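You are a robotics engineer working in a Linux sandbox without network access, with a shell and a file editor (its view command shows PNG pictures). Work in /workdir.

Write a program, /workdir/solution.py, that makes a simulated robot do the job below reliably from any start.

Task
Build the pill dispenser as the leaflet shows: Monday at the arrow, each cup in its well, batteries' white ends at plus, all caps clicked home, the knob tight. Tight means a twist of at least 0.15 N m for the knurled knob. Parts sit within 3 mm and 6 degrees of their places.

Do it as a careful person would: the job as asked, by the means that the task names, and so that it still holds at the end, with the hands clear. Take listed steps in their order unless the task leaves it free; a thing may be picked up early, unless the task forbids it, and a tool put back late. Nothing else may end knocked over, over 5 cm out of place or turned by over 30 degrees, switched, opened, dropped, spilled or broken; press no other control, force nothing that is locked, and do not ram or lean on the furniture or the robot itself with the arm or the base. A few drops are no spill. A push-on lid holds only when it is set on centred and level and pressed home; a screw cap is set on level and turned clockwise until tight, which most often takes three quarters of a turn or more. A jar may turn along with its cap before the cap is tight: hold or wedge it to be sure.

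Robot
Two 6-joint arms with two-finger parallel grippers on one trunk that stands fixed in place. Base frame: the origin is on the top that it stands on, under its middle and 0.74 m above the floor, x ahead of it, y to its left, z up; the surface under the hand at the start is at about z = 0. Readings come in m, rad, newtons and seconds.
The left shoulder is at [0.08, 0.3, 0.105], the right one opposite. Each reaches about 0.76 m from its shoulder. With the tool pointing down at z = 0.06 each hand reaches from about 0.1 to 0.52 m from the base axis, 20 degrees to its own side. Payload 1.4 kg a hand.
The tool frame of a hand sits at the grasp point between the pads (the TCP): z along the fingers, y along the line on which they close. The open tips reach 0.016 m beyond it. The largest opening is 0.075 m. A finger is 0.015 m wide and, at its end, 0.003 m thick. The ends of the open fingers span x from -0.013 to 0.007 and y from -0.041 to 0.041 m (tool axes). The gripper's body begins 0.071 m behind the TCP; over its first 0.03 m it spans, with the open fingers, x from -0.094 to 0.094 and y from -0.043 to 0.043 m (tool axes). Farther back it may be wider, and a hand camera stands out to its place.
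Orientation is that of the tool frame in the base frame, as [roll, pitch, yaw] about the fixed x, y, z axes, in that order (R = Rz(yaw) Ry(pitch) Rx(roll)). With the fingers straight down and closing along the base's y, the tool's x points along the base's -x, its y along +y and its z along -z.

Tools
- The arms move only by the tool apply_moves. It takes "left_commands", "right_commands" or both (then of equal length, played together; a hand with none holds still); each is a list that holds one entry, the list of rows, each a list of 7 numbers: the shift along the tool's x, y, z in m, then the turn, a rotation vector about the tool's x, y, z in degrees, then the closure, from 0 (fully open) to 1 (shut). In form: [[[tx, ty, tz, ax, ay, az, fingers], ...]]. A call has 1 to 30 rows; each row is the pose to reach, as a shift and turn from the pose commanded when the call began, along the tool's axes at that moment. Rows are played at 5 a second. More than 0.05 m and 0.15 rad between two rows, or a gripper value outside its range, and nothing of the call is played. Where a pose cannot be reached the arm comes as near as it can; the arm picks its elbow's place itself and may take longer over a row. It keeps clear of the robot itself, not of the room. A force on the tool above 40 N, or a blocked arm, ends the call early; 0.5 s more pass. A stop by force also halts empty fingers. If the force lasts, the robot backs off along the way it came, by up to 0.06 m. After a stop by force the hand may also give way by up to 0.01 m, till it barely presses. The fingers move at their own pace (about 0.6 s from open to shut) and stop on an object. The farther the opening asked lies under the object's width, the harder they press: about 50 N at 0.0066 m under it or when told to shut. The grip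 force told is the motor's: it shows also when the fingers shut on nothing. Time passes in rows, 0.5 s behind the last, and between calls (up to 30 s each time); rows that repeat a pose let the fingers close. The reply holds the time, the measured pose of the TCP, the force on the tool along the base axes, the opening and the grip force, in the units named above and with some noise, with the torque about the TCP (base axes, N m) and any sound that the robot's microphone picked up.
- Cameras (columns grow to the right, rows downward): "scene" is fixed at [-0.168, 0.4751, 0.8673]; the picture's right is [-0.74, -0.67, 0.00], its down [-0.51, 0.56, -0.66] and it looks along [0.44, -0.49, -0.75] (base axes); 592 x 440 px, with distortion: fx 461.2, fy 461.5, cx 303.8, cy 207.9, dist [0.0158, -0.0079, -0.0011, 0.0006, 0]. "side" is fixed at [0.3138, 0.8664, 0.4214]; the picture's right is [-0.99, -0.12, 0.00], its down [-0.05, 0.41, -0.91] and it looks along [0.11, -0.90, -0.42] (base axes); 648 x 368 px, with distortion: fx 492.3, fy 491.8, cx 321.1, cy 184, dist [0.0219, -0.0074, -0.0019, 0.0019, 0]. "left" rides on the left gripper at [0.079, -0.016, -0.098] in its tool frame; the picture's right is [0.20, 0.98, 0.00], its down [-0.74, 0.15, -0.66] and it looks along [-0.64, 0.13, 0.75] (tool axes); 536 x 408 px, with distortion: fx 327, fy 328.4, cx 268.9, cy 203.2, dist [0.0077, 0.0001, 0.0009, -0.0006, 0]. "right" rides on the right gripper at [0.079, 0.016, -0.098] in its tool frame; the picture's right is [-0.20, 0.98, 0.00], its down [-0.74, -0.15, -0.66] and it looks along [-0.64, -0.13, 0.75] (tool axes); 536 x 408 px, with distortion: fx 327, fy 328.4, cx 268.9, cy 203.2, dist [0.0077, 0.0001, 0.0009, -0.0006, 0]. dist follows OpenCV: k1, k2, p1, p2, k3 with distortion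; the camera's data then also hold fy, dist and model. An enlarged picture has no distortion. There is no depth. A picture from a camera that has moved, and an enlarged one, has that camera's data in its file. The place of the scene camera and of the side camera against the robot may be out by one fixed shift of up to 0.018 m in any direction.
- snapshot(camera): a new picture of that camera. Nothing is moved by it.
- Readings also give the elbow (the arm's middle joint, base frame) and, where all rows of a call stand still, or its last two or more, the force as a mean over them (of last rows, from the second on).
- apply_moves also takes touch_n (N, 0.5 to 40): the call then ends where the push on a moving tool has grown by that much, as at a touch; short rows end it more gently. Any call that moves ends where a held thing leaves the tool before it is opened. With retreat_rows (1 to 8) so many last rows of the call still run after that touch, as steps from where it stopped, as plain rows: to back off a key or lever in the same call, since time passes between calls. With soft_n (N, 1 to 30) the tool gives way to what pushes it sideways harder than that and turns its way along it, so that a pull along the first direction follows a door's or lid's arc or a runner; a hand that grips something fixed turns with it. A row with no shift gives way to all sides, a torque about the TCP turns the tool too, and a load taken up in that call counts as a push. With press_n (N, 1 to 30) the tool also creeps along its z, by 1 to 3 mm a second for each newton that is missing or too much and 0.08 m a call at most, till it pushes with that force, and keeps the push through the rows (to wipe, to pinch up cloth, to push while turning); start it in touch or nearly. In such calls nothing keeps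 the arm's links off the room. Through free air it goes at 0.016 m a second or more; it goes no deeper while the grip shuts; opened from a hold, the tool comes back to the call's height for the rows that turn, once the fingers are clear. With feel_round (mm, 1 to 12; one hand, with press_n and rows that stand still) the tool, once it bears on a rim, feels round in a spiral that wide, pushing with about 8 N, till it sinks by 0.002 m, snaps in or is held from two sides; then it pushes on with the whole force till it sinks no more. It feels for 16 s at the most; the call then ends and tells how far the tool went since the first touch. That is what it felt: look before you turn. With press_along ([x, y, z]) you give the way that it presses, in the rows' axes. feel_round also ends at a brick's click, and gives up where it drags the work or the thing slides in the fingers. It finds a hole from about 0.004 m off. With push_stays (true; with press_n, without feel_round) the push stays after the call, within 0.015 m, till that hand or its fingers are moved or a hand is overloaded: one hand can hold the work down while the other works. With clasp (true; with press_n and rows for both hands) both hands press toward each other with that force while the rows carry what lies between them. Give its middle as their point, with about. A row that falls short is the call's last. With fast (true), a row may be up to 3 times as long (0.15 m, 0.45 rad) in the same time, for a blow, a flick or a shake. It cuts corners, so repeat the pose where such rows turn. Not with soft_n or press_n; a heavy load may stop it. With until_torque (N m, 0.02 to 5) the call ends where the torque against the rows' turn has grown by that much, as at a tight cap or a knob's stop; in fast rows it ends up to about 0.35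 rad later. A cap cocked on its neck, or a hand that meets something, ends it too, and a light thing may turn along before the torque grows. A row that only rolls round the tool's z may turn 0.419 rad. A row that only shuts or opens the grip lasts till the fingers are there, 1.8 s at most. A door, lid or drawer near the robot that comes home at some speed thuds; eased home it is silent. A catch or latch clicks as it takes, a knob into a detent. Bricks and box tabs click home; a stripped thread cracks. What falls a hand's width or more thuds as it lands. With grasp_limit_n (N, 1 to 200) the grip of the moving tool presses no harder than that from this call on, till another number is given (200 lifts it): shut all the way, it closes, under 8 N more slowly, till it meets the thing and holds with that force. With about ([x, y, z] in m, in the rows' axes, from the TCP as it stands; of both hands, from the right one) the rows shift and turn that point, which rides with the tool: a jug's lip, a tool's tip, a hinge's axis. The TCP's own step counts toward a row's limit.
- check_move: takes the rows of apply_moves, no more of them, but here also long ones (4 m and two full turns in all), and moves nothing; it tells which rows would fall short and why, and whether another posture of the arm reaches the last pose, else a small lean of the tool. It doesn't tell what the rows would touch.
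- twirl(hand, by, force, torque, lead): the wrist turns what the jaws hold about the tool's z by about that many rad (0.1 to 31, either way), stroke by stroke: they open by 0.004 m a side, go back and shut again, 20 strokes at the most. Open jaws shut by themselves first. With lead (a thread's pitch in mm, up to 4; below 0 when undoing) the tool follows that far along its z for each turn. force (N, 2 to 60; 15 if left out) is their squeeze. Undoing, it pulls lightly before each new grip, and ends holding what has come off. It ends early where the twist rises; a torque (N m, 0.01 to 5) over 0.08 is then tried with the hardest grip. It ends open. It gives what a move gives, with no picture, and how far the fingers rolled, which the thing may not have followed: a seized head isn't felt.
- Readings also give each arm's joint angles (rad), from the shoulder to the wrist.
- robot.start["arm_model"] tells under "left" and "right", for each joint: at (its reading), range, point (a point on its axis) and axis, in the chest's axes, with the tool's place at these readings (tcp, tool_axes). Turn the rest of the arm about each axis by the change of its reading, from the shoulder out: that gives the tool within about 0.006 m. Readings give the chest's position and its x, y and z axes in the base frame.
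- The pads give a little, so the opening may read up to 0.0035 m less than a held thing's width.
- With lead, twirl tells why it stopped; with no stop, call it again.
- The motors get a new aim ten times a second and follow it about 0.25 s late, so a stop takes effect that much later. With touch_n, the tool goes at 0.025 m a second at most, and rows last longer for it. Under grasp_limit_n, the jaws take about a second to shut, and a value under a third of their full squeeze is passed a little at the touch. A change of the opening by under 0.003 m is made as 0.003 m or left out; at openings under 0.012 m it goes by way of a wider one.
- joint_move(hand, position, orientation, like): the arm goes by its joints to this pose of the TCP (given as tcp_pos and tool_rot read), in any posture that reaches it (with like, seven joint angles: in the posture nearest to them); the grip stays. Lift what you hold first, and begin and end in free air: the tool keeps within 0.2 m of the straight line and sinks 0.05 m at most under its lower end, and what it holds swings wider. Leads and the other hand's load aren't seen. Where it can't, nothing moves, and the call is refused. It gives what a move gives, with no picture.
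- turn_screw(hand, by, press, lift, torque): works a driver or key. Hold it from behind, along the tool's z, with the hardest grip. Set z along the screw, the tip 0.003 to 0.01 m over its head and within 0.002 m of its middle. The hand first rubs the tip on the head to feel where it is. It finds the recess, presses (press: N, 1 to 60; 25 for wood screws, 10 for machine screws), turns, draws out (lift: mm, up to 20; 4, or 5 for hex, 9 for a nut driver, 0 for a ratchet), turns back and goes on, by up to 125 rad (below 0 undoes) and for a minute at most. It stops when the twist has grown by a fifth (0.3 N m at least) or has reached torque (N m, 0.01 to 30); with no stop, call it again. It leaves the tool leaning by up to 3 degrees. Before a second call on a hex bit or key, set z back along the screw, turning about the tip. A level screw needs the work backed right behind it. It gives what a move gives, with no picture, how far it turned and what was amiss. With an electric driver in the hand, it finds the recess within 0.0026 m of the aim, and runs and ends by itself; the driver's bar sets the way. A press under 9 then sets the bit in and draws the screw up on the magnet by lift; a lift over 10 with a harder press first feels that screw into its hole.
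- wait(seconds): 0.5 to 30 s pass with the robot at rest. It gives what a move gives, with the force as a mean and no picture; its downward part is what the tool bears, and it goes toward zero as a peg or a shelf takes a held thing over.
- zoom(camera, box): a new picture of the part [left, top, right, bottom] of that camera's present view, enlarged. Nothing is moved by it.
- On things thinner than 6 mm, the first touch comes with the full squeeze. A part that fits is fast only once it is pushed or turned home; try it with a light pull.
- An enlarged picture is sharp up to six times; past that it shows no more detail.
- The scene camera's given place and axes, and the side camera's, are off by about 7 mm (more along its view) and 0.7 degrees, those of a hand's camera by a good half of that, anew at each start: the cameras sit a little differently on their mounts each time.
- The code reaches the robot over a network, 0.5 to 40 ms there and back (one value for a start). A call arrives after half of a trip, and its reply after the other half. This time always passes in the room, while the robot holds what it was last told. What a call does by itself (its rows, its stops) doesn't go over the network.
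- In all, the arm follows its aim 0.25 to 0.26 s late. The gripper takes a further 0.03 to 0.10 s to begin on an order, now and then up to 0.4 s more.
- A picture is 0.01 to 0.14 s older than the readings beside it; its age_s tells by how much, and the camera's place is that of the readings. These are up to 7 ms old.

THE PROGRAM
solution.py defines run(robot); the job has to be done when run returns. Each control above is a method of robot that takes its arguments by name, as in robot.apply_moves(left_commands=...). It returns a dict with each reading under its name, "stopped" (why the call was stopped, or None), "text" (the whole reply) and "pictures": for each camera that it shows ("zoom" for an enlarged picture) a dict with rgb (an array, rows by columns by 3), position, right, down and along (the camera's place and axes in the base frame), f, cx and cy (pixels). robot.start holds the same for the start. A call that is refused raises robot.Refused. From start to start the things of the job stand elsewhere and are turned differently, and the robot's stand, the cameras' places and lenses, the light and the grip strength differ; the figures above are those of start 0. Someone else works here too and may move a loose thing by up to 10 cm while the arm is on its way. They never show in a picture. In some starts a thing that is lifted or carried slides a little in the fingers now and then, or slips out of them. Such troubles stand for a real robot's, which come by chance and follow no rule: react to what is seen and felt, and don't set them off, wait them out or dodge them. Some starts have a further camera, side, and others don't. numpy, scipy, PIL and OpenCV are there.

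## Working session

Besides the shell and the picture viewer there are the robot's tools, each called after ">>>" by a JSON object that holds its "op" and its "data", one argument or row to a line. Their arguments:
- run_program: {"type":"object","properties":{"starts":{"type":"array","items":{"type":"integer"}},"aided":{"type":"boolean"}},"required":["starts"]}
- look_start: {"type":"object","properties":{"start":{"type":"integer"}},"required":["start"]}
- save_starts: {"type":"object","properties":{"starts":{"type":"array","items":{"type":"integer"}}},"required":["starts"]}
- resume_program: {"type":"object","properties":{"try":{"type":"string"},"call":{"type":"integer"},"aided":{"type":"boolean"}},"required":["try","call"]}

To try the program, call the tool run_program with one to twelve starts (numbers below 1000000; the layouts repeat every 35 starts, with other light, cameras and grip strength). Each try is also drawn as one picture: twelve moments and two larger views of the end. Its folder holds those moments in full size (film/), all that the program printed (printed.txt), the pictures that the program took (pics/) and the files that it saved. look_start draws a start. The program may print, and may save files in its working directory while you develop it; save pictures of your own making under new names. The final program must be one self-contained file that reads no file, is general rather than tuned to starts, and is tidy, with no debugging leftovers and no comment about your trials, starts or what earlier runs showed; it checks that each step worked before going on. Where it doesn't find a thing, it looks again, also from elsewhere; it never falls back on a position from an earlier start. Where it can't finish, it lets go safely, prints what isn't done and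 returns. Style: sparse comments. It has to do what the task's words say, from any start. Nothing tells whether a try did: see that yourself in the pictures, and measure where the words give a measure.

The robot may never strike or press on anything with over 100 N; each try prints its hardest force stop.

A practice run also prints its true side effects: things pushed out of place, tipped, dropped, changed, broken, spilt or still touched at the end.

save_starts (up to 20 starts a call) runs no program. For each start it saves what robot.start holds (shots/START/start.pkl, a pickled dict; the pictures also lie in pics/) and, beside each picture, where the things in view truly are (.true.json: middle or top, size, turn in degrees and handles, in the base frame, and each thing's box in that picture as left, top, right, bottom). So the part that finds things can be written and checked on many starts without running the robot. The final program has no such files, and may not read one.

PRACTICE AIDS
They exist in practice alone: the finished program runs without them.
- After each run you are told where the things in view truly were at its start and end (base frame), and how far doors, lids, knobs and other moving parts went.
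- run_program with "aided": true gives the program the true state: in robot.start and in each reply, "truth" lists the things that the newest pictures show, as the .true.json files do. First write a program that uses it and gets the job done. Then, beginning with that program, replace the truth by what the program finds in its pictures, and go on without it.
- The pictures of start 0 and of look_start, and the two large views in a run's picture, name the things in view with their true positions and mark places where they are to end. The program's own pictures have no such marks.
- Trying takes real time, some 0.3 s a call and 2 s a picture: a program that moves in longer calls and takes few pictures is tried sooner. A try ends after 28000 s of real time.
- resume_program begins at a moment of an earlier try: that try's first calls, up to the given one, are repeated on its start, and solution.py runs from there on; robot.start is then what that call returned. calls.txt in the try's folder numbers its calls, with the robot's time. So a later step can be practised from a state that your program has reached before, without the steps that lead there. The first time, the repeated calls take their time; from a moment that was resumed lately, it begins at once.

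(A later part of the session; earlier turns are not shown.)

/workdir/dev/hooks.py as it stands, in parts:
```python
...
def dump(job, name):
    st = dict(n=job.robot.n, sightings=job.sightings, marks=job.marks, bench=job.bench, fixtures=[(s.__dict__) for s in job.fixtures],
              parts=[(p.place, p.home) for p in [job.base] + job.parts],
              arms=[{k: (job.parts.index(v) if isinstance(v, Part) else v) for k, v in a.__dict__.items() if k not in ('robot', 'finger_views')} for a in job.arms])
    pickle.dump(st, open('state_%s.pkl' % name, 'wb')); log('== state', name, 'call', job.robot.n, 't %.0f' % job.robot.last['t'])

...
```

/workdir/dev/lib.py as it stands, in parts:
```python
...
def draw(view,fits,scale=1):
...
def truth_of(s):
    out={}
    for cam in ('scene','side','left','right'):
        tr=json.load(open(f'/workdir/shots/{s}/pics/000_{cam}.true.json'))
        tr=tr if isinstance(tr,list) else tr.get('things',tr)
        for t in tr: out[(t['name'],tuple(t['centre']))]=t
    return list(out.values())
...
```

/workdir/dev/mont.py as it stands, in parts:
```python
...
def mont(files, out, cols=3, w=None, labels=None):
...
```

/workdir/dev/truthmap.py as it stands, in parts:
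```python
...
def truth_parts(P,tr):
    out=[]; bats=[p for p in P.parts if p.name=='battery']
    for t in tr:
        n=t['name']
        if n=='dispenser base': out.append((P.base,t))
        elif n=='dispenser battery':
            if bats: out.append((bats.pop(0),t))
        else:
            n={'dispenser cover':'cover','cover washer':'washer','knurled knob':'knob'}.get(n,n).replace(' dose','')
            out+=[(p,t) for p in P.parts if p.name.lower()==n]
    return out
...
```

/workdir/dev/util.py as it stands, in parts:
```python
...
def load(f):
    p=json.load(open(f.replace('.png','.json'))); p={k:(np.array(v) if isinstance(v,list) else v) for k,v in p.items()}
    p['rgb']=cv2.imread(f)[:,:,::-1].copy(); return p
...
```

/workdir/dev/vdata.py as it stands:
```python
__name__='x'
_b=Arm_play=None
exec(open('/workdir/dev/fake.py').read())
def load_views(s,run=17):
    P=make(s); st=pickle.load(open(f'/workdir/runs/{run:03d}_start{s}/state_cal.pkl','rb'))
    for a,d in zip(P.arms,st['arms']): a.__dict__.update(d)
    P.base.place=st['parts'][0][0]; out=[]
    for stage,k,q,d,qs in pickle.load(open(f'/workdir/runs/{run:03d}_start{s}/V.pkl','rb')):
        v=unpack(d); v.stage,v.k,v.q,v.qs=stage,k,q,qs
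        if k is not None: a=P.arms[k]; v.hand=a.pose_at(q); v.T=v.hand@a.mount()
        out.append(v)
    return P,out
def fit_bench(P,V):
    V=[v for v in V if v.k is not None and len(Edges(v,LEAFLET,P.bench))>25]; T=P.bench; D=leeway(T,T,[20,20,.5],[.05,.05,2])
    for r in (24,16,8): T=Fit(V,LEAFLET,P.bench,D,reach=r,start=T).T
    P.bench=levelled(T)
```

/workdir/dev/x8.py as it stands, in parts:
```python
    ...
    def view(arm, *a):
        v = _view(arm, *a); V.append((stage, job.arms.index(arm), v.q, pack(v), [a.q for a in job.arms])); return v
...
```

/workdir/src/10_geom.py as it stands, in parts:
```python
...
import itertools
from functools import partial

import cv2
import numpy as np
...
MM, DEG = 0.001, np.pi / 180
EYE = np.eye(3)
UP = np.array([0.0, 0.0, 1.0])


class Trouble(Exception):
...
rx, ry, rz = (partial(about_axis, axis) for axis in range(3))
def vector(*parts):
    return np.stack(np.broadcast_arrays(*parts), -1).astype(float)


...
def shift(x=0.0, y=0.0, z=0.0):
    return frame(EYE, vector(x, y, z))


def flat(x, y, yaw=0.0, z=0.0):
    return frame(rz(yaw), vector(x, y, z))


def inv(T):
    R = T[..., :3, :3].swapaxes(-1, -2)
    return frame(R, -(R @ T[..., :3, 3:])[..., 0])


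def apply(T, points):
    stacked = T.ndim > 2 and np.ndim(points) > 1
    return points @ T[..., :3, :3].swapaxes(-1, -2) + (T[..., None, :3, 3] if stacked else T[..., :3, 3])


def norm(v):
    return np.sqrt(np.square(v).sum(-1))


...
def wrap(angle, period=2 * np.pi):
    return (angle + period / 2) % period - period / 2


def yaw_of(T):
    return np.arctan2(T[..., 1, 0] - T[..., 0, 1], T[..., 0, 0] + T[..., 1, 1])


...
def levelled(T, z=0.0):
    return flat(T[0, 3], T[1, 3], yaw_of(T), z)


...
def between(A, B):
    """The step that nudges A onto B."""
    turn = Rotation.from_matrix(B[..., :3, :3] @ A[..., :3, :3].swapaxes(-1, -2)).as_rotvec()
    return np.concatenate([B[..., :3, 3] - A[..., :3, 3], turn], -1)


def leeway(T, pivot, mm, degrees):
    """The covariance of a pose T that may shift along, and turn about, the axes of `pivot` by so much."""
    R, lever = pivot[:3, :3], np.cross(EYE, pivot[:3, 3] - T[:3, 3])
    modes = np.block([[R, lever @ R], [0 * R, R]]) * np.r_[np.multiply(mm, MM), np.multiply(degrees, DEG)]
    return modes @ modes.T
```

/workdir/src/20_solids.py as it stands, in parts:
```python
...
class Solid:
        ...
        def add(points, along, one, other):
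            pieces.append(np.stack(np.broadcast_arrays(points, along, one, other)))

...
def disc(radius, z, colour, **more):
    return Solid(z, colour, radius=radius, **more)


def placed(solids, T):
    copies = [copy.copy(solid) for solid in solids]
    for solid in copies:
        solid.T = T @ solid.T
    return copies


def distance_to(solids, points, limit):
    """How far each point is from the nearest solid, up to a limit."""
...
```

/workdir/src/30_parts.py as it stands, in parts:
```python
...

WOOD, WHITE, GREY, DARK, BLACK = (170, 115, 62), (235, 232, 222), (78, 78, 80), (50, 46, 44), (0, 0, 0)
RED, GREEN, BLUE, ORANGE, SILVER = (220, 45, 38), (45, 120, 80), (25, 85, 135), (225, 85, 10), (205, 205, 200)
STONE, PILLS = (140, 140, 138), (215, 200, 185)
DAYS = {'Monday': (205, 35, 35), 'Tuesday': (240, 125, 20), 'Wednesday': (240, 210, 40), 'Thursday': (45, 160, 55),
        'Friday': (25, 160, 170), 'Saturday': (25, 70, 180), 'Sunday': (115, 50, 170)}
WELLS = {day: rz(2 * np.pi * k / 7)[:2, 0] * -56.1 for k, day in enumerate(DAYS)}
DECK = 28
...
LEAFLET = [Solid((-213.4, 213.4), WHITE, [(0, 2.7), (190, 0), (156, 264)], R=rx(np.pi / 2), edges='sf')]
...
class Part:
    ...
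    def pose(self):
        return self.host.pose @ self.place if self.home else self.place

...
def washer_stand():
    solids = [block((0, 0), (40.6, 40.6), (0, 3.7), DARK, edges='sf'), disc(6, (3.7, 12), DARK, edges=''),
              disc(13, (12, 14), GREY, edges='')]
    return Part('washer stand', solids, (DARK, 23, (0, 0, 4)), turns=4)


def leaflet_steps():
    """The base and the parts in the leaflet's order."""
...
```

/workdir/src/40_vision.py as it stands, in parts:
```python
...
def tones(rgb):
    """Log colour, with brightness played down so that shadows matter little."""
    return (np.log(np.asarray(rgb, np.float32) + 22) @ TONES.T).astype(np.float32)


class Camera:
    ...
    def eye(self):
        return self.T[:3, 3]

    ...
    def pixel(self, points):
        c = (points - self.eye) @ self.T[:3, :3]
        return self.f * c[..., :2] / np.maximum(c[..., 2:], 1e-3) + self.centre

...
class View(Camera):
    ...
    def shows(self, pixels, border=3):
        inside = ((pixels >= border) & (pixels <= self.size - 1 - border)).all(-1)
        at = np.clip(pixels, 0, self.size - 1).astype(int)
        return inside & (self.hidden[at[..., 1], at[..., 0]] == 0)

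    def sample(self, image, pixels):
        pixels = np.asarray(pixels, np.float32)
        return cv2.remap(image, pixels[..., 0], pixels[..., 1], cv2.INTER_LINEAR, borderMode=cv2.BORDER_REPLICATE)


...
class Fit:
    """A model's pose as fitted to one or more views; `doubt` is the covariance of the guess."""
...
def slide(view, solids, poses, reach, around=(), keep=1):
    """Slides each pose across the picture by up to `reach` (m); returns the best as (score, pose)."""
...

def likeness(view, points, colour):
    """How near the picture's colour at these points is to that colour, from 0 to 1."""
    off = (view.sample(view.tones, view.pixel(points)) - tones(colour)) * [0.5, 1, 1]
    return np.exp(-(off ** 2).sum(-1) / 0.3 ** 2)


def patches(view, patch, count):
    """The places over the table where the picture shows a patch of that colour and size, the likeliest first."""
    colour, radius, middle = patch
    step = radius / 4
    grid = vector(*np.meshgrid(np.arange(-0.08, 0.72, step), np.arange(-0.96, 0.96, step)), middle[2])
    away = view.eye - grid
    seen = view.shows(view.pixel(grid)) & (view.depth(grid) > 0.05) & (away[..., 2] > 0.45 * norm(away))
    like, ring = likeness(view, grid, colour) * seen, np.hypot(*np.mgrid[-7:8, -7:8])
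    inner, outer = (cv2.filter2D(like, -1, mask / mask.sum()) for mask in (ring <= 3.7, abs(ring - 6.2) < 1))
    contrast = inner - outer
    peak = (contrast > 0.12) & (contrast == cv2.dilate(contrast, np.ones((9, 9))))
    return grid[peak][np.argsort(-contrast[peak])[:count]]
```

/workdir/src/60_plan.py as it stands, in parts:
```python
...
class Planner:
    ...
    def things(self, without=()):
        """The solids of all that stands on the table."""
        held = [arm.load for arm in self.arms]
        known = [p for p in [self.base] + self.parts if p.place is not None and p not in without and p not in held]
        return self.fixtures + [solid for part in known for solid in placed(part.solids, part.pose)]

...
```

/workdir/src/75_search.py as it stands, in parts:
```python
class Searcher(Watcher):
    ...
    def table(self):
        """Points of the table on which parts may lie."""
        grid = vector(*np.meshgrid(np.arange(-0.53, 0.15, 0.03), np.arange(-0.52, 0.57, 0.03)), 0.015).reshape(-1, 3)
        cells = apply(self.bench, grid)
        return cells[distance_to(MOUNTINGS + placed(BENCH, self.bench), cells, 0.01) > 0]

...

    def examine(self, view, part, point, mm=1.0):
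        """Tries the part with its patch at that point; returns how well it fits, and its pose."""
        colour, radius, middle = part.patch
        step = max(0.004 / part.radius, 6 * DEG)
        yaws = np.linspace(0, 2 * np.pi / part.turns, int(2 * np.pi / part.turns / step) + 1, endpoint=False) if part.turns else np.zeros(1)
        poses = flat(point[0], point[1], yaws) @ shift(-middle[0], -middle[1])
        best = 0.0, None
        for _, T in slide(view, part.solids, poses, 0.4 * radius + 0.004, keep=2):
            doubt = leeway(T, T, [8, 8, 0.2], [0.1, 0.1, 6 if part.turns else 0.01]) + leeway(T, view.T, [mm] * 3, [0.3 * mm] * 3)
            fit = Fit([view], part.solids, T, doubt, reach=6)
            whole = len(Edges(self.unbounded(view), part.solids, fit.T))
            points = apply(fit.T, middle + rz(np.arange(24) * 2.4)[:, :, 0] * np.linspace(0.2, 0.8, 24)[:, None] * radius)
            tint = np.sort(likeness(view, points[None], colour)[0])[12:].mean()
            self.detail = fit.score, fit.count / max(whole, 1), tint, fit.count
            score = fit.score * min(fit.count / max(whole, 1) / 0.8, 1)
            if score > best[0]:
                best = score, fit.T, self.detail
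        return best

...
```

```bash
cd /workdir; python - <<'EOF'
p='src/30_parts.py'; s=open(p).read()
a=s.index('WOOD, WHITE'); b=s.index('WELLS =')
s=s[:a]+"""WOOD, WHITE, GREY, DARK, BLACK = (170, 115, 62), (235, 232, 222), (78, 78, 80), (50, 46, 44), (0, 0, 0)
RED, GREEN, BLUE, ORANGE = (220, 45, 38), (52, 110, 64), (40, 92, 113), (214, 89, 12)
SILVER, STONE, PILLS = (205, 205, 200), (145, 140, 133), (215, 200, 185)
DAYS = {'Monday': (225, 56, 38), 'Tuesday': (228, 133, 35), 'Wednesday': (205, 168, 22), 'Thursday': (75, 180, 65),
        'Friday': (45, 156, 144), 'Saturday': (40, 68, 150), 'Sunday': (150, 70, 163)}
"""+s[b:]
open(p,'w').write(s)
p='src/40_vision.py'; s=open(p).read()
a=s.index('def likeness'); b=s.index('def patches')
s=s[:a]+'''def likeness(view, points, colour):
    """How near the picture's colour at these points is to that colour, from 0 to 1."""
    off = (view.sample(view.tones, view.pixel(points)) - tones(colour)) * [0.5, 1, 1]
    return np.exp(-(off ** 2).sum(-1) / 0.3 ** 2)


def hue_match(view, patch, T):
    """How well the hue of a coloured patch is borne out, from 0 to 1."""
    colour, radius, middle = patch
    points = apply(T, middle + rz(np.arange(40) * 2.4)[:, :, 0] * np.linspace(0.2, 0.8, 40)[:, None] * radius)
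    seen, wanted = view.sample(view.tones, view.pixel(points)[None])[0, :, 1:] @ [1, 1j], tones(colour)[1:] @ [1, 1j]
    strongest = seen[np.argsort(-abs(seen - 0.2 - 0.4j))[:16]].mean()
    return np.exp(-(np.angle(strongest / wanted) / (20 * DEG)) ** 2) if abs(wanted) > 0.3 else 1.0


'''+s[b:]
open(p,'w').write(s)
p='src/75_search.py'; s=open(p).read()
a=s.index('    def examine')
s=s[:a]+'''    def examine(self, view, part, point):
        """Tries the part with its patch at that point; returns how well it fits, and its pose."""
        _, radius, middle = part.patch
        count = int(min(1500 * part.radius, 36) / part.turns) + 1 if part.turns else 1
        poses = flat(*point[:2], np.arange(count) / count * 2 * np.pi / max(part.turns, 1)) @ shift(*-middle[:2])
        around, best = self.things([part]), (0.0, None)
        for vote, T in slide(view, part.solids, poses, 0.4 * radius + 0.004, around, 2):
            if vote > 0.15:
                doubt = leeway(T, T, [8, 8, 0.2], [0.1, 0.1, 6 * bool(part.turns) + 0.01]) + leeway(T, view.T, [1] * 3, [0.3] * 3)
                fit = Fit([view], part.solids, T, doubt, around, 6)
                shown = view.shows(view.pixel(apply(fit.T, part.corners))).mean()
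                best = max(best, (fit.score * min(shown / 0.85, 1) * hue_match(view, part.patch, fit.T), fit.T), key=first)
        return best
'''
open(p,'w').write(s)
p='src/10_geom.py'; s=open(p).read()
s=s.replace("from functools import partial\n","from functools import partial\nfrom operator import itemgetter\n").replace("UP = np.array([0.0, 0.0, 1.0])\n","UP = np.array([0.0, 0.0, 1.0])\nfirst = itemgetter(0)\n")
open(p,'w').write(s)
EOF
grep -n "first" src/*.py | grep -v '"""' | cut -c1-150
cat > dev/t.py <<'EOF'
exec(open('/workdir/dev/vdata.py').read())
rows=[]
for s in map(int,sys.argv[2:]):
    P,V=load_views(s); fit_bench(P,V); known={t['name'] for t in truth_of(s)}; t0=time.time()
    if s==4: P.parts[14].place=flat(0.575,0.409); known.add('knurled knob')
    if s==19: P.parts[13].place=flat(0.472,-0.063,0,0.012)
    st=washer_stand(); st.place=levelled(P.parts[13].place)
    allp=[P.base]+P.parts+[st]; cells=P.table()
    if 'knurled knob' not in known: allp.remove(P.parts[14])
    big=[x for p in (P.base,P.parts[4],P.parts[12]) for x in placed(p.solids,p.pose)]
    P.things=lambda w=(): placed(P.base.solids,P.base.pose)
    if sys.argv[1]=='scene':
        V=[v for v in V if v.k is None]; S=placed(P.base.solids,P.base.pose)+placed(LEAFLET,P.bench); I=np.eye(4)
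        T0=slide(V[0],P.base.solids,[P.base.pose],0.06)[0][1]@inv(P.base.pose); D=leeway(I,V[0].T,[15]*3,[0.7]*3)
        for r in (20,10,6): f=Fit(V[1:],S,I,D,reach=r,start=T0); T0=f.T
        print('scene',f.score,between(V[0].T,inv(f.T)@V[0].T)*1000)
        for v in V: v.T=inv(f.T)@v.T
        V=V[1:]
    else: V=[v for v in V if v.k is not None]
    for i,v in enumerate(V):
        for p in P.parts[1:13]+P.parts[14:]+[st]:
            for pt in patches(v,p.patch,4):
                if norm((cells-pt)[:,:2]).min()>0.03: continue
                if distance_to(big if p.radius<0.05 else P.things(),(pt*[1,1,0]+0.002)[None],0.01)[0]<=0: continue
                if p.radius>0.05 and norm((pt-p.pose[:3,3])[:2])>0.05: continue
                r=P.examine(v,p,pt)
                if r[1] is None: continue
                near=min(allp,key=lambda o:norm((o.pose-r[1])[:2,3])+1e-3*(o.name!=p.name)); d=norm((near.pose-r[1])[:2,3])
                rows.append(dict(s=s,i=i,name=p.name,near=near.name,d=d,dyaw=wrap(yaw_of(r[1])-yaw_of(near.pose),2*np.pi/max(p.turns,1)),score=r[0],T=r[1],dist=norm(v.eye-pt),px=v.pixel(pt)))
    print(s,time.time()-t0,len(rows),flush=True)
pickle.dump(rows,open('/tmp/rows_%s_%s.pkl'%tuple(sys.argv[1:3]),'wb'))
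EOF
cat > dev/t2.py <<'EOF'
import pickle,glob,numpy as np,collections,sys
R=[r for f in glob.glob('/tmp/rows_%s_*.pkl'%sys.argv[1]) for r in pickle.load(open(f,'rb'))]
for n in sorted({r['name'] for r in R}):
    rs=[r for r in R if r['name']==n]; good=[r for r in rs if r['near']==n and r['d']<0.018 or n=='knob' and r['d']>0.04 and r['score']>0.3]; bad=[r for r in rs if not any(r is g for g in good)]
    best=collections.defaultdict(float)
    for r in good: best[r['s']]=max(best[r['s']],r['score'])
    print('%-14s'%n,'good',len(good),np.percentile([r['score'] for r in good],[10,50]).round(2),'d',(np.percentile([r['d'] for r in good],[50,90])*1000).round(),'best',np.round(sorted(best.values()),2),'| bad',' '.join('%s:%.2f(%d.%d)'%(r['near'][:5] if r['d']<0.03 else '-',r['score'],r['s'],r['i']) for r in sorted(bad,key=lambda r:-r['score'])[:4]))
EOF
rm /tmp/rows_*; export OMP_NUM_THREADS=1 OPENBLAS_NUM_THREADS=1; (python dev/t.py scene 3 4 7 9 18 19 26 > /tmp/f1.txt 2>&1 &) ; python dev/t.py hand 3 4 7 9 18 19 26; cat /tmp/f1.txt; python dev/t2.py hand; python dev/t2.py scene
```

```text
src/10_geom.py:21:first = itemgetter(0)
src/30_parts.py:77:    seat: its place on its host; entry: how far above that it first meets the host;
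src/40_vision.py:78:            first = t < depth[near]
src/40_vision.py:79:            near, upright = near[first], abs(T[2, 2]) > 0.7
src/40_vision.py:80:            depth[near], which[near] = t[first], k
src/40_vision.py:81:            colour[near] = solid.colour * np.where(end[first] == upright, 1.0, 0.62)[:, None]
src/50_arm.py:138:        for first in range(0, len(poses), 30):
src/50_arm.py:139:            steps = between(np.eye(4), inv(self.command) @ poses[first:first + 30]) * np.repeat([1, 1 / DEG], 3)
src/50_arm.py:143:            self.command = poses[first:first + 30][-1]
src/75_search.py:57:                best = max(best, (fit.score * min(shown / 0.85, 1) * hue_match(view, part.patch, fit.T), fit.T), key=first)
3 38.48888444900513 171
4 41.79959321022034 378
7 39.93700289726257 561
9 37.756657123565674 765
18 38.64420127868652 1009
19 38.56465268135071 1247
26 44.68355345726013 1444
scene 0.3503849519467833 [ 4.8559 15.1807  1.3802  3.4583  3.6841 -8.4541]
3 11.478811979293823 70
scene 0.5667425378087199 [17.1051  6.0615  9.8179 -4.2725 10.4079  4.0016]
4 14.31238079071045 126
scene 0.5307430807161002 [ 0.1321 20.0405 26.0398  2.9181 15.5004  2.1861]
7 14.8038170337677 197
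scene 0.7356579265823424 [ 2.1048 20.1891  5.9901  9.6239 -9.6922 -9.1126]
9 16.203497886657715 294
scene 0.6500736677291206 [-8.1069 27.8902 26.1132  8.7814 18.1547 -1.0385]
18 15.712080001831055 369
scene 0.5734394087699435 [ 0.4905 27.7235 -2.8791  1.3526 10.3343 -3.482 ]
19 11.593581199645996 433
scene 0.7949823296318229 [ 41.7217   0.1654  -0.9629   9.3289  20.5898 -17.9182]
26 16.863649129867554 512
Friday cup     good 32 [0.35 0.7 ] d [3. 8.] best [0.8  0.81 0.82 0.82 0.83 0.84 0.84] | bad batte:0.20(9.22) batte:0.15(26.12) batte:0.14(9.3) batte:0.13(19.34)
Monday cup     good 40 [0.55 0.73] d [3. 6.] best [0.7  0.8  0.81 0.82 0.83 0.85 0.87] | bad -:0.45(9.7) -:0.44(4.5) -:0.44(18.11) -:0.38(4.7)
Saturday cup   good 24 [0.65 0.8 ] d [4. 8.] best [0.78 0.84 0.84 0.85 0.86 0.87 0.87] | bad -:0.12(3.25) batte:0.07(7.21) batte:0.03(19.6)
Sunday cup     good 50 [0.44 0.72] d [3. 5.] best [0.75 0.77 0.8  0.84 0.85 0.87 0.87] | bad -:0.06(9.28)
Thursday cup   good 60 [0.46 0.71] d [2. 7.] best [0.75 0.75 0.75 0.77 0.79 0.79 0.8 ] | bad -:0.22(4.28) windo:0.18(4.15) windo:0.18(26.12) knob:0.17(4.20)
Tuesday cup    good 34 [0.48 0.62] d [3. 4.] best [0.58 0.7  0.75 0.75 0.75 0.76 0.83] | bad -:0.54(18.8) Wedne:0.53(3.24) Wedne:0.53(7.16) Wedne:0.51(18.19)
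Wednesday cup  good 21 [0.44 0.64] d [5. 8.] best [0.63 0.66 0.71 0.73 0.76 0.83 0.84] | bad Tuesd:0.71(9.3) Tuesd:0.57(7.3) Tuesd:0.56(26.25) Tuesd:0.53(3.37)
alarm lens     good 32 [0.53 0.69] d [ 5. 10.] best [0.69 0.7  0.73 0.79 0.81 0.84 0.87] | bad Tuesd:0.73(19.34) Tuesd:0.64(19.23) -:0.63(26.14) Tuesd:0.60(18.30)
battery        good 67 [0.31 0.8 ] d [3. 7.] best [0.8  0.84 0.85 0.88 0.89 0.91 0.92] | bad batte:0.86(26.17) batte:0.82(26.29) Frida:0.36(7.3) Frida:0.30(7.12)
battery hatch  good 32 [0.4  0.59] d [5. 9.] best [0.65 0.66 0.69 0.71 0.75 0.75 0.81] | bad -:0.45(19.9) -:0.41(3.11) -:0.41(4.9) -:0.40(26.27)
cover          good 20 [0.49 0.59] d [4. 7.] best [0.59 0.61 0.65 0.66 0.68 0.68 0.7 ] | bad 
cup wheel      good 37 [0.49 0.72] d [3. 6.] best [0.72 0.75 0.77 0.8  0.8  0.8  0.82] | bad 
knob           good 23 [0.37 0.46] d [104. 233.] best [0.43 0.44 0.49 0.51 0.51 0.6  0.72] | bad windo:0.42(26.12) windo:0.36(7.14) windo:0.35(26.17) windo:0.33(3.16)
washer stand   good 61 [0.45 0.62] d [2. 8.] best [0.63 0.65 0.7  0.71 0.72 0.76 0.77] | bad -:0.72(3.4) -:0.71(3.3) -:0.70(3.2) -:0.69(3.5)
window lid     good 26 [0.26 0.7 ] d [ 6. 10.] best [0.71 0.73 0.73 0.79 0.81 0.83 0.87] | bad knob:0.41(4.22) -:0.35(18.31) -:0.33(9.31) -:0.33(26.17)
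Friday cup     good 10 [0.72 0.8 ] d [5. 5.] best [0.78 0.82 0.83 0.85 0.86] | bad -:0.22(4.2) -:0.21(4.4) -:0.20(4.1) -:0.20(4.5)
Monday cup     good 16 [0.6  0.78] d [4. 5.] best [0.62 0.77 0.78 0.79 0.8  0.82 0.84] | bad -:0.35(7.2) -:0.29(19.3) -:0.28(18.1) -:0.28(26.2)
Saturday cup   good 13 [0.66 0.83] d [5. 6.] best [0.65 0.83 0.84 0.87 0.87 0.9 ] | bad batte:0.06(7.5) batte:0.03(4.4)
Sunday cup     good 11 [0.37 0.79] d [3. 4.] best [0.51 0.73 0.79 0.79 0.82 0.85] | bad 
Thursday cup   good 14 [0.41 0.71] d [2. 3.] best [0.62 0.69 0.72 0.78 0.79 0.8 ] | bad -:0.36(26.5) -:0.31(26.2) knob:0.27(19.1) knob:0.18(19.2)
Tuesday cup    good 7 [0.59 0.69] d [5. 5.] best [0.53 0.63 0.67 0.74 0.76] | bad alarm:0.60(26.1) Wedne:0.55(18.7) Wedne:0.55(18.6) Wedne:0.51(19.7)
Wednesday cup  good 11 [0.68 0.76] d [6. 7.] best [0.55 0.68 0.73 0.77 0.79 0.8 ] | bad Tuesd:0.56(18.4) Tuesd:0.55(9.7) Tuesd:0.49(26.3) Tuesd:0.49(26.4)
alarm lens     good 8 [0.44 0.69] d [4. 7.] best [0.5  0.65 0.74 0.78 0.85] | bad Tuesd:0.65(9.4) Tuesd:0.59(9.7) Tuesd:0.56(26.4) Tuesd:0.54(26.3)
battery        good 19 [0.59 0.75] d [3. 9.] best [0.74 0.74 0.88 0.88 0.89 0.93] | bad Frida:0.28(18.4) Frida:0.27(18.3) Frida:0.26(26.4) Frida:0.25(9.7)
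battery hatch  good 6 [0.41 0.64] d [3. 4.] best [0.39 0.43 0.67 0.69 0.8 ] | bad -:0.37(19.1) -:0.34(9.7) -:0.34(26.3) -:0.34(26.6)
cover          good 4 [0.64 0.66] d [2. 9.] best [0.63 0.67 0.71] | bad 
cup wheel      good 12 [0.36 0.54] d [4. 5.] best [0.3  0.4  0.53 0.54 0.58 0.84] | bad 
knob           good 12 [0.46 0.51] d [ 88. 120.] best [0.49 0.54 0.55 0.56 0.56 0.61] | bad windo:0.28(9.4) -:0.27(9.2) windo:0.24(19.2) windo:0.23(7.5)
washer stand   good 13 [0.65 0.68] d [3. 4.] best [0.64 0.67 0.68 0.69 0.7  0.72 0.76] | bad -:0.66(4.7) -:0.58(26.7) -:0.49(18.7) -:0.49(7.6)
window lid     good 8 [0.38 0.62] d [4. 6.] best [0.1  0.51 0.61 0.63 0.76 0.76] | bad -:0.30(3.4) -:0.29(3.0) -:0.27(3.1) -:0.27(3.3)
```

```bash
cd /workdir; cat > dev/t.py <<'EOF'
exec(open('/workdir/dev/vdata.py').read())
R_=[r for f in glob.glob('/tmp/rows_hand_*.pkl') for r in pickle.load(open(f,'rb'))]
bad=[r for r in R_ if r['d']>0.018 and r['score']>0.42 and r['name']!='knob']; bad.sort(key=lambda r:-r['score']); print(len(bad))
ims=[];L=[];C={}; seen=set()
for r in bad:
    key=(r['s'],r['name'],*np.round(r['T'][:2,3]/0.05))
    if key in seen: continue
    seen.add(key)
    if r['s'] not in C: C[r['s']]=[v for v in load_views(r['s'])[1] if v.k is not None]
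    v=C[r['s']][r['i']]; g=r['px']+vector(*np.meshgrid(np.linspace(-60,60,150),np.linspace(-60,60,150)))
    ims.append(v.sample(v.rgb,g)[:,:,::-1].copy()); L.append('%s %.2f %d.%d'%(r['name'][:5],r['score'],r['s'],r['i']))
mont(ims[:48],'v/a.png',12,labels=L)
EOF
python dev/t.py
```

```text
77
```

View /workdir/v/a.png

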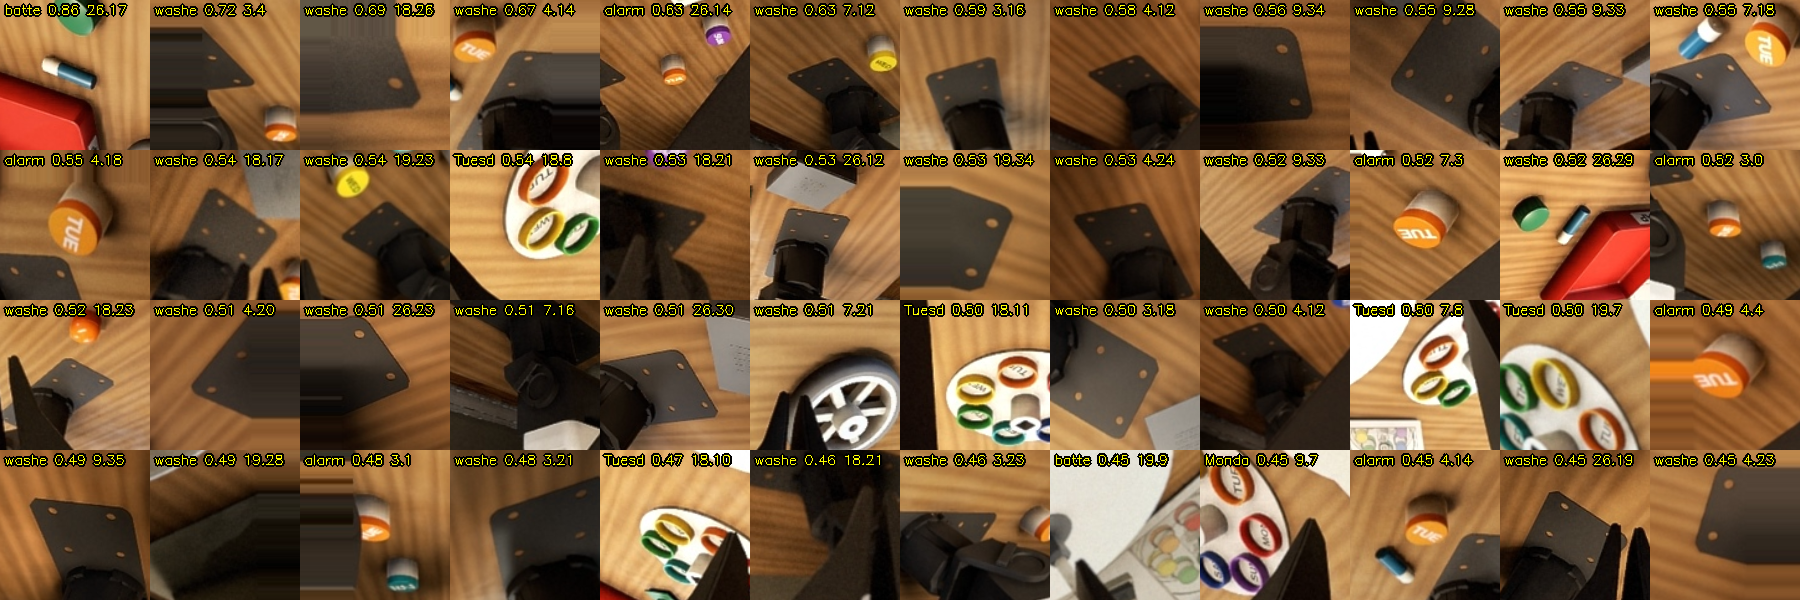

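```bash
cd /workdir; cat > dev/t.py <<'EOF'
exec(open('/workdir/dev/vdata.py').read())
import collections
R_=[r for f in glob.glob('/tmp/rows_hand_*.pkl') for r in pickle.load(open(f,'rb'))]
C={}; acc=collections.defaultdict(list); parts={p.name:p for p in leaflet_steps()[1]+[washer_stand()]}
for r in R_:
    if r['score']<0.3 or r['d']>0.03 and r['name']!='knob': continue
    if r['s'] not in C: C[r['s']]=[v for v in load_views(r['s'])[1] if v.k is not None]
    v=C[r['s']][r['i']]; colour,radius,middle=parts[r['name']].patch
    points=apply(r['T'],middle+rz(np.arange(60)*2.4)[:,:,0]*np.linspace(0.1,0.7,60)[:,None]*radius)
    t=v.sample(v.tones,v.pixel(points)[None])[0]; seen=t[:,1:]@[1,1j]; wanted=tones(colour)[1:]@[1,1j]
    strongest=seen[np.argsort(-abs(seen-0.2-0.4j))[:24]].mean()
    acc[r['name'],r['near'] if r['d']<0.03 else r['name']].append((np.std(seen)/abs(strongest),abs(strongest),np.degrees(np.angle(strongest/wanted))))
for k in sorted(acc):
    a=np.array(acc[k]); print('%-30s'%(k[0][:12]+' on '+k[1][:12]),len(a),'spread',np.percentile(a[:,0],[0,10,50,90,100]).round(2),'sat',np.percentile(a[:,1],[0,50,100]).round(2),'hue',np.percentile(a[:,2],[0,50,100]).round())
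EOF
python dev/t.py
```

```text
Friday cup on Friday cup       30 spread [0.33 0.36 0.42 0.5  0.54] sat [0.33 0.66 0.99] hue [-11.  -1.   1.]
Monday cup on Monday cup       40 spread [0.27 0.32 0.36 0.43 0.51] sat [0.59 1.   1.21] hue [-3. -1.  3.]
Saturday cup on Saturday cup   24 spread [0.36 0.37 0.4  0.45 0.48] sat [0.36 0.61 0.79] hue [-4.  0.  6.]
Sunday cup on Sunday cup       50 spread [0.29 0.33 0.38 0.5  0.81] sat [0.22 0.46 0.56] hue [-8. -1. 19.]
Thursday cup on Thursday cup   59 spread [0.15 0.29 0.33 0.36 0.39] sat [0.31 0.6  0.7 ] hue [-12.  -0.   5.]
Tuesday cup on Tuesday cup     34 spread [0.2  0.31 0.37 0.45 0.49] sat [0.47 0.93 1.26] hue [-11.  -0.  11.]
Tuesday cup on Wednesday cu    18 spread [0.07 0.08 0.1  0.14 0.18] sat [1.   1.29 1.35] hue [ 9. 13. 16.]
Tuesday cup on alarm lens      21 spread [0.16 0.19 0.24 0.26 0.3 ] sat [1.32 1.41 1.51] hue [-7. -3.  6.]
Wednesday cu on Tuesday cup    12 spread [0.33 0.33 0.37 0.4  0.45] sat [0.69 1.04 1.14] hue [-16. -12.  -2.]
Wednesday cu on Wednesday cu   21 spread [0.07 0.08 0.11 0.15 0.18] sat [1.01 1.29 1.35] hue [-4.  0.  3.]
Wednesday cu on alarm lens     2 spread [0.26 0.26 0.28 0.3  0.3 ] sat [1.32 1.34 1.35] hue [-11.  -9.  -7.]
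alarm lens on Tuesday cup      22 spread [0.31 0.34 0.38 0.45 0.77] sat [0.26 0.94 1.2 ] hue [-8.  4. 11.]
alarm lens on Wednesday cu     1 spread [0.1 0.1 0.1 0.1 0.1] sat [1.28 1.28 1.28] hue [15. 15. 15.]
alarm lens on alarm lens       32 spread [0.18 0.21 0.25 0.27 0.45] sat [0.97 1.39 1.48] hue [-3.  2. 14.]
battery on Friday cup          1 spread [0.27 0.27 0.27 0.27 0.27] sat [1.07 1.07 1.07] hue [-12. -12. -12.]
battery on battery             62 spread [0.15 0.25 0.3  0.38 0.43] sat [0.33 0.56 0.68] hue [-5.  0.  7.]
battery hatc on Saturday cup   2 spread [1.32 1.37 1.56 1.76 1.81] sat [0.24 0.29 0.34] hue [-169. -169. -169.]
battery hatc on battery        1 spread [0.29 0.29 0.29 0.29 0.29] sat [0.43 0.43 0.43] hue [0. 0. 0.]
battery hatc on battery hatc   32 spread [0.05 0.07 0.13 0.35 2.47] sat [0.02 0.07 0.13] hue [-9.  1. 48.]
cover on cover                 20 spread [0.19 0.31 0.54 1.64 3.77] sat [0.02 0.1  0.15] hue [-10.  -5.  13.]
cup wheel on cup wheel         35 spread [ 0.96  1.31  2.38  6.63 12.08] sat [0.01 0.08 0.3 ] hue [-156.  -24.  144.]
knob on knob                   22 spread [0.22 0.25 0.28 0.32 0.35] sat [0.31 0.36 0.42] hue [-17.  -3.   5.]
knob on window lid             6 spread [0.13 0.13 0.17 0.23 0.23] sat [0.42 0.48 0.53] hue [-5. -2.  2.]
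washer stand on Friday cup     1 spread [0.91 0.91 0.91 0.91 0.91] sat [0.46 0.46 0.46] hue [154. 154. 154.]
washer stand on Monday cup     1 spread [0.66 0.66 0.66 0.66 0.66] sat [0.24 0.24 0.24] hue [6. 6. 6.]
washer stand on Saturday cup   4 spread [0.52 0.53 0.73 1.09 1.17] sat [0.28 0.54 0.63] hue [-160. -157. -154.]
washer stand on Sunday cup     1 spread [1.11 1.11 1.11 1.11 1.11] sat [0.13 0.13 0.13] hue [-26. -26. -26.]
washer stand on Thursday cup   2 spread [0.43 0.44 0.45 0.46 0.46] sat [0.18 0.28 0.37] hue [15. 17. 20.]
washer stand on battery        1 spread [1.8 1.8 1.8 1.8 1.8] sat [0.17 0.17 0.17] hue [175. 175. 175.]
washer stand on battery hatc   11 spread [0.2  0.27 0.74 4.03 5.15] sat [0.02 0.07 0.13] hue [-2. 15. 57.]
washer stand on knob           1 spread [0.52 0.52 0.52 0.52 0.52] sat [0.37 0.37 0.37] hue [109. 109. 109.]
washer stand on washer stand   58 spread [ 0.28  0.35  0.51  0.81 32.68] sat [0.   0.14 0.18] hue [ 1. 12. 42.]
washer stand on window lid     1 spread [0.23 0.23 0.23 0.23 0.23] sat [0.29 0.29 0.29] hue [102. 102. 102.]
window lid on knob             1 spread [0.62 0.62 0.62 0.62 0.62] sat [0.38 0.38 0.38] hue [-5. -5. -5.]
window lid on window lid       23 spread [0.13 0.14 0.2  0.24 0.26] sat [0.29 0.45 0.53] hue [-14.  -3.   8.]
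```

```bash
cd /workdir; cat > dev/t.py <<'EOF'
exec(open('/workdir/dev/vdata.py').read())
import collections
R_=[r for f in glob.glob('/tmp/rows_hand_*.pkl') for r in pickle.load(open(f,'rb'))]
C={}; ims=[]; parts={p.name:p for p in leaflet_steps()[1]+[washer_stand()]}; sc=collections.defaultdict(list)
for r in R_:
    if r['score']<0.3 or r['name']!='knob' or r['near']=='window lid' and r['d']<0.03: continue
    if r['s'] not in C: C[r['s']]=[v for v in load_views(r['s'])[1] if v.k is not None]
    v=C[r['s']][r['i']]; T=r['T']; D=leeway(T,T,[8,8,.2],[.1,.1,.01])+leeway(T,v.T,[1]*3,[.3]*3)
    for key,S in dict(sfc=[disc(17,(0,19.5),GREEN,fillet=.3,edges='sfc')],sf=[disc(17,(0,19.5),GREEN,fillet=.3,edges='sf')],s=[disc(17,(0,19.5),GREEN,fillet=.3,edges='s')],
        h18=[disc(17,(0,18),GREEN,fillet=.3,edges='sf')],h21=[disc(17,(0,21),GREEN,fillet=.3,edges='sf')],r16=[disc(16,(0,19.5),GREEN,fillet=.3,edges='sf')],f2=[disc(17,(0,19.5),GREEN,fillet=2,edges='sf')]).items():
        f=Fit([v],S,T,D,reach=6); sc[key].append(f.score)
        if key=='sfc':
            u=(r['px']*4).astype(int); im=np.pad(draw(v,[f],4),((110,110),(110,110),(0,0))); ims.append(im[u[1]:u[1]+220,u[0]:u[0]+220].copy())
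for k,a in sc.items(): print(k,np.percentile(a,[10,50,90]))
mont(ims[:16],'v/a.png',8)
EOF
python dev/t.py
```

```text
sfc [0.4353 0.5205 0.6138]
sf [0.4172 0.4883 0.6087]
s [0.6204 0.7046 0.79  ]
h18 [0.4543 0.5268 0.6423]
h21 [0.3996 0.4577 0.5529]
r16 [0.6033 0.6504 0.7161]
f2 [0.4677 0.5631 0.6633]
```

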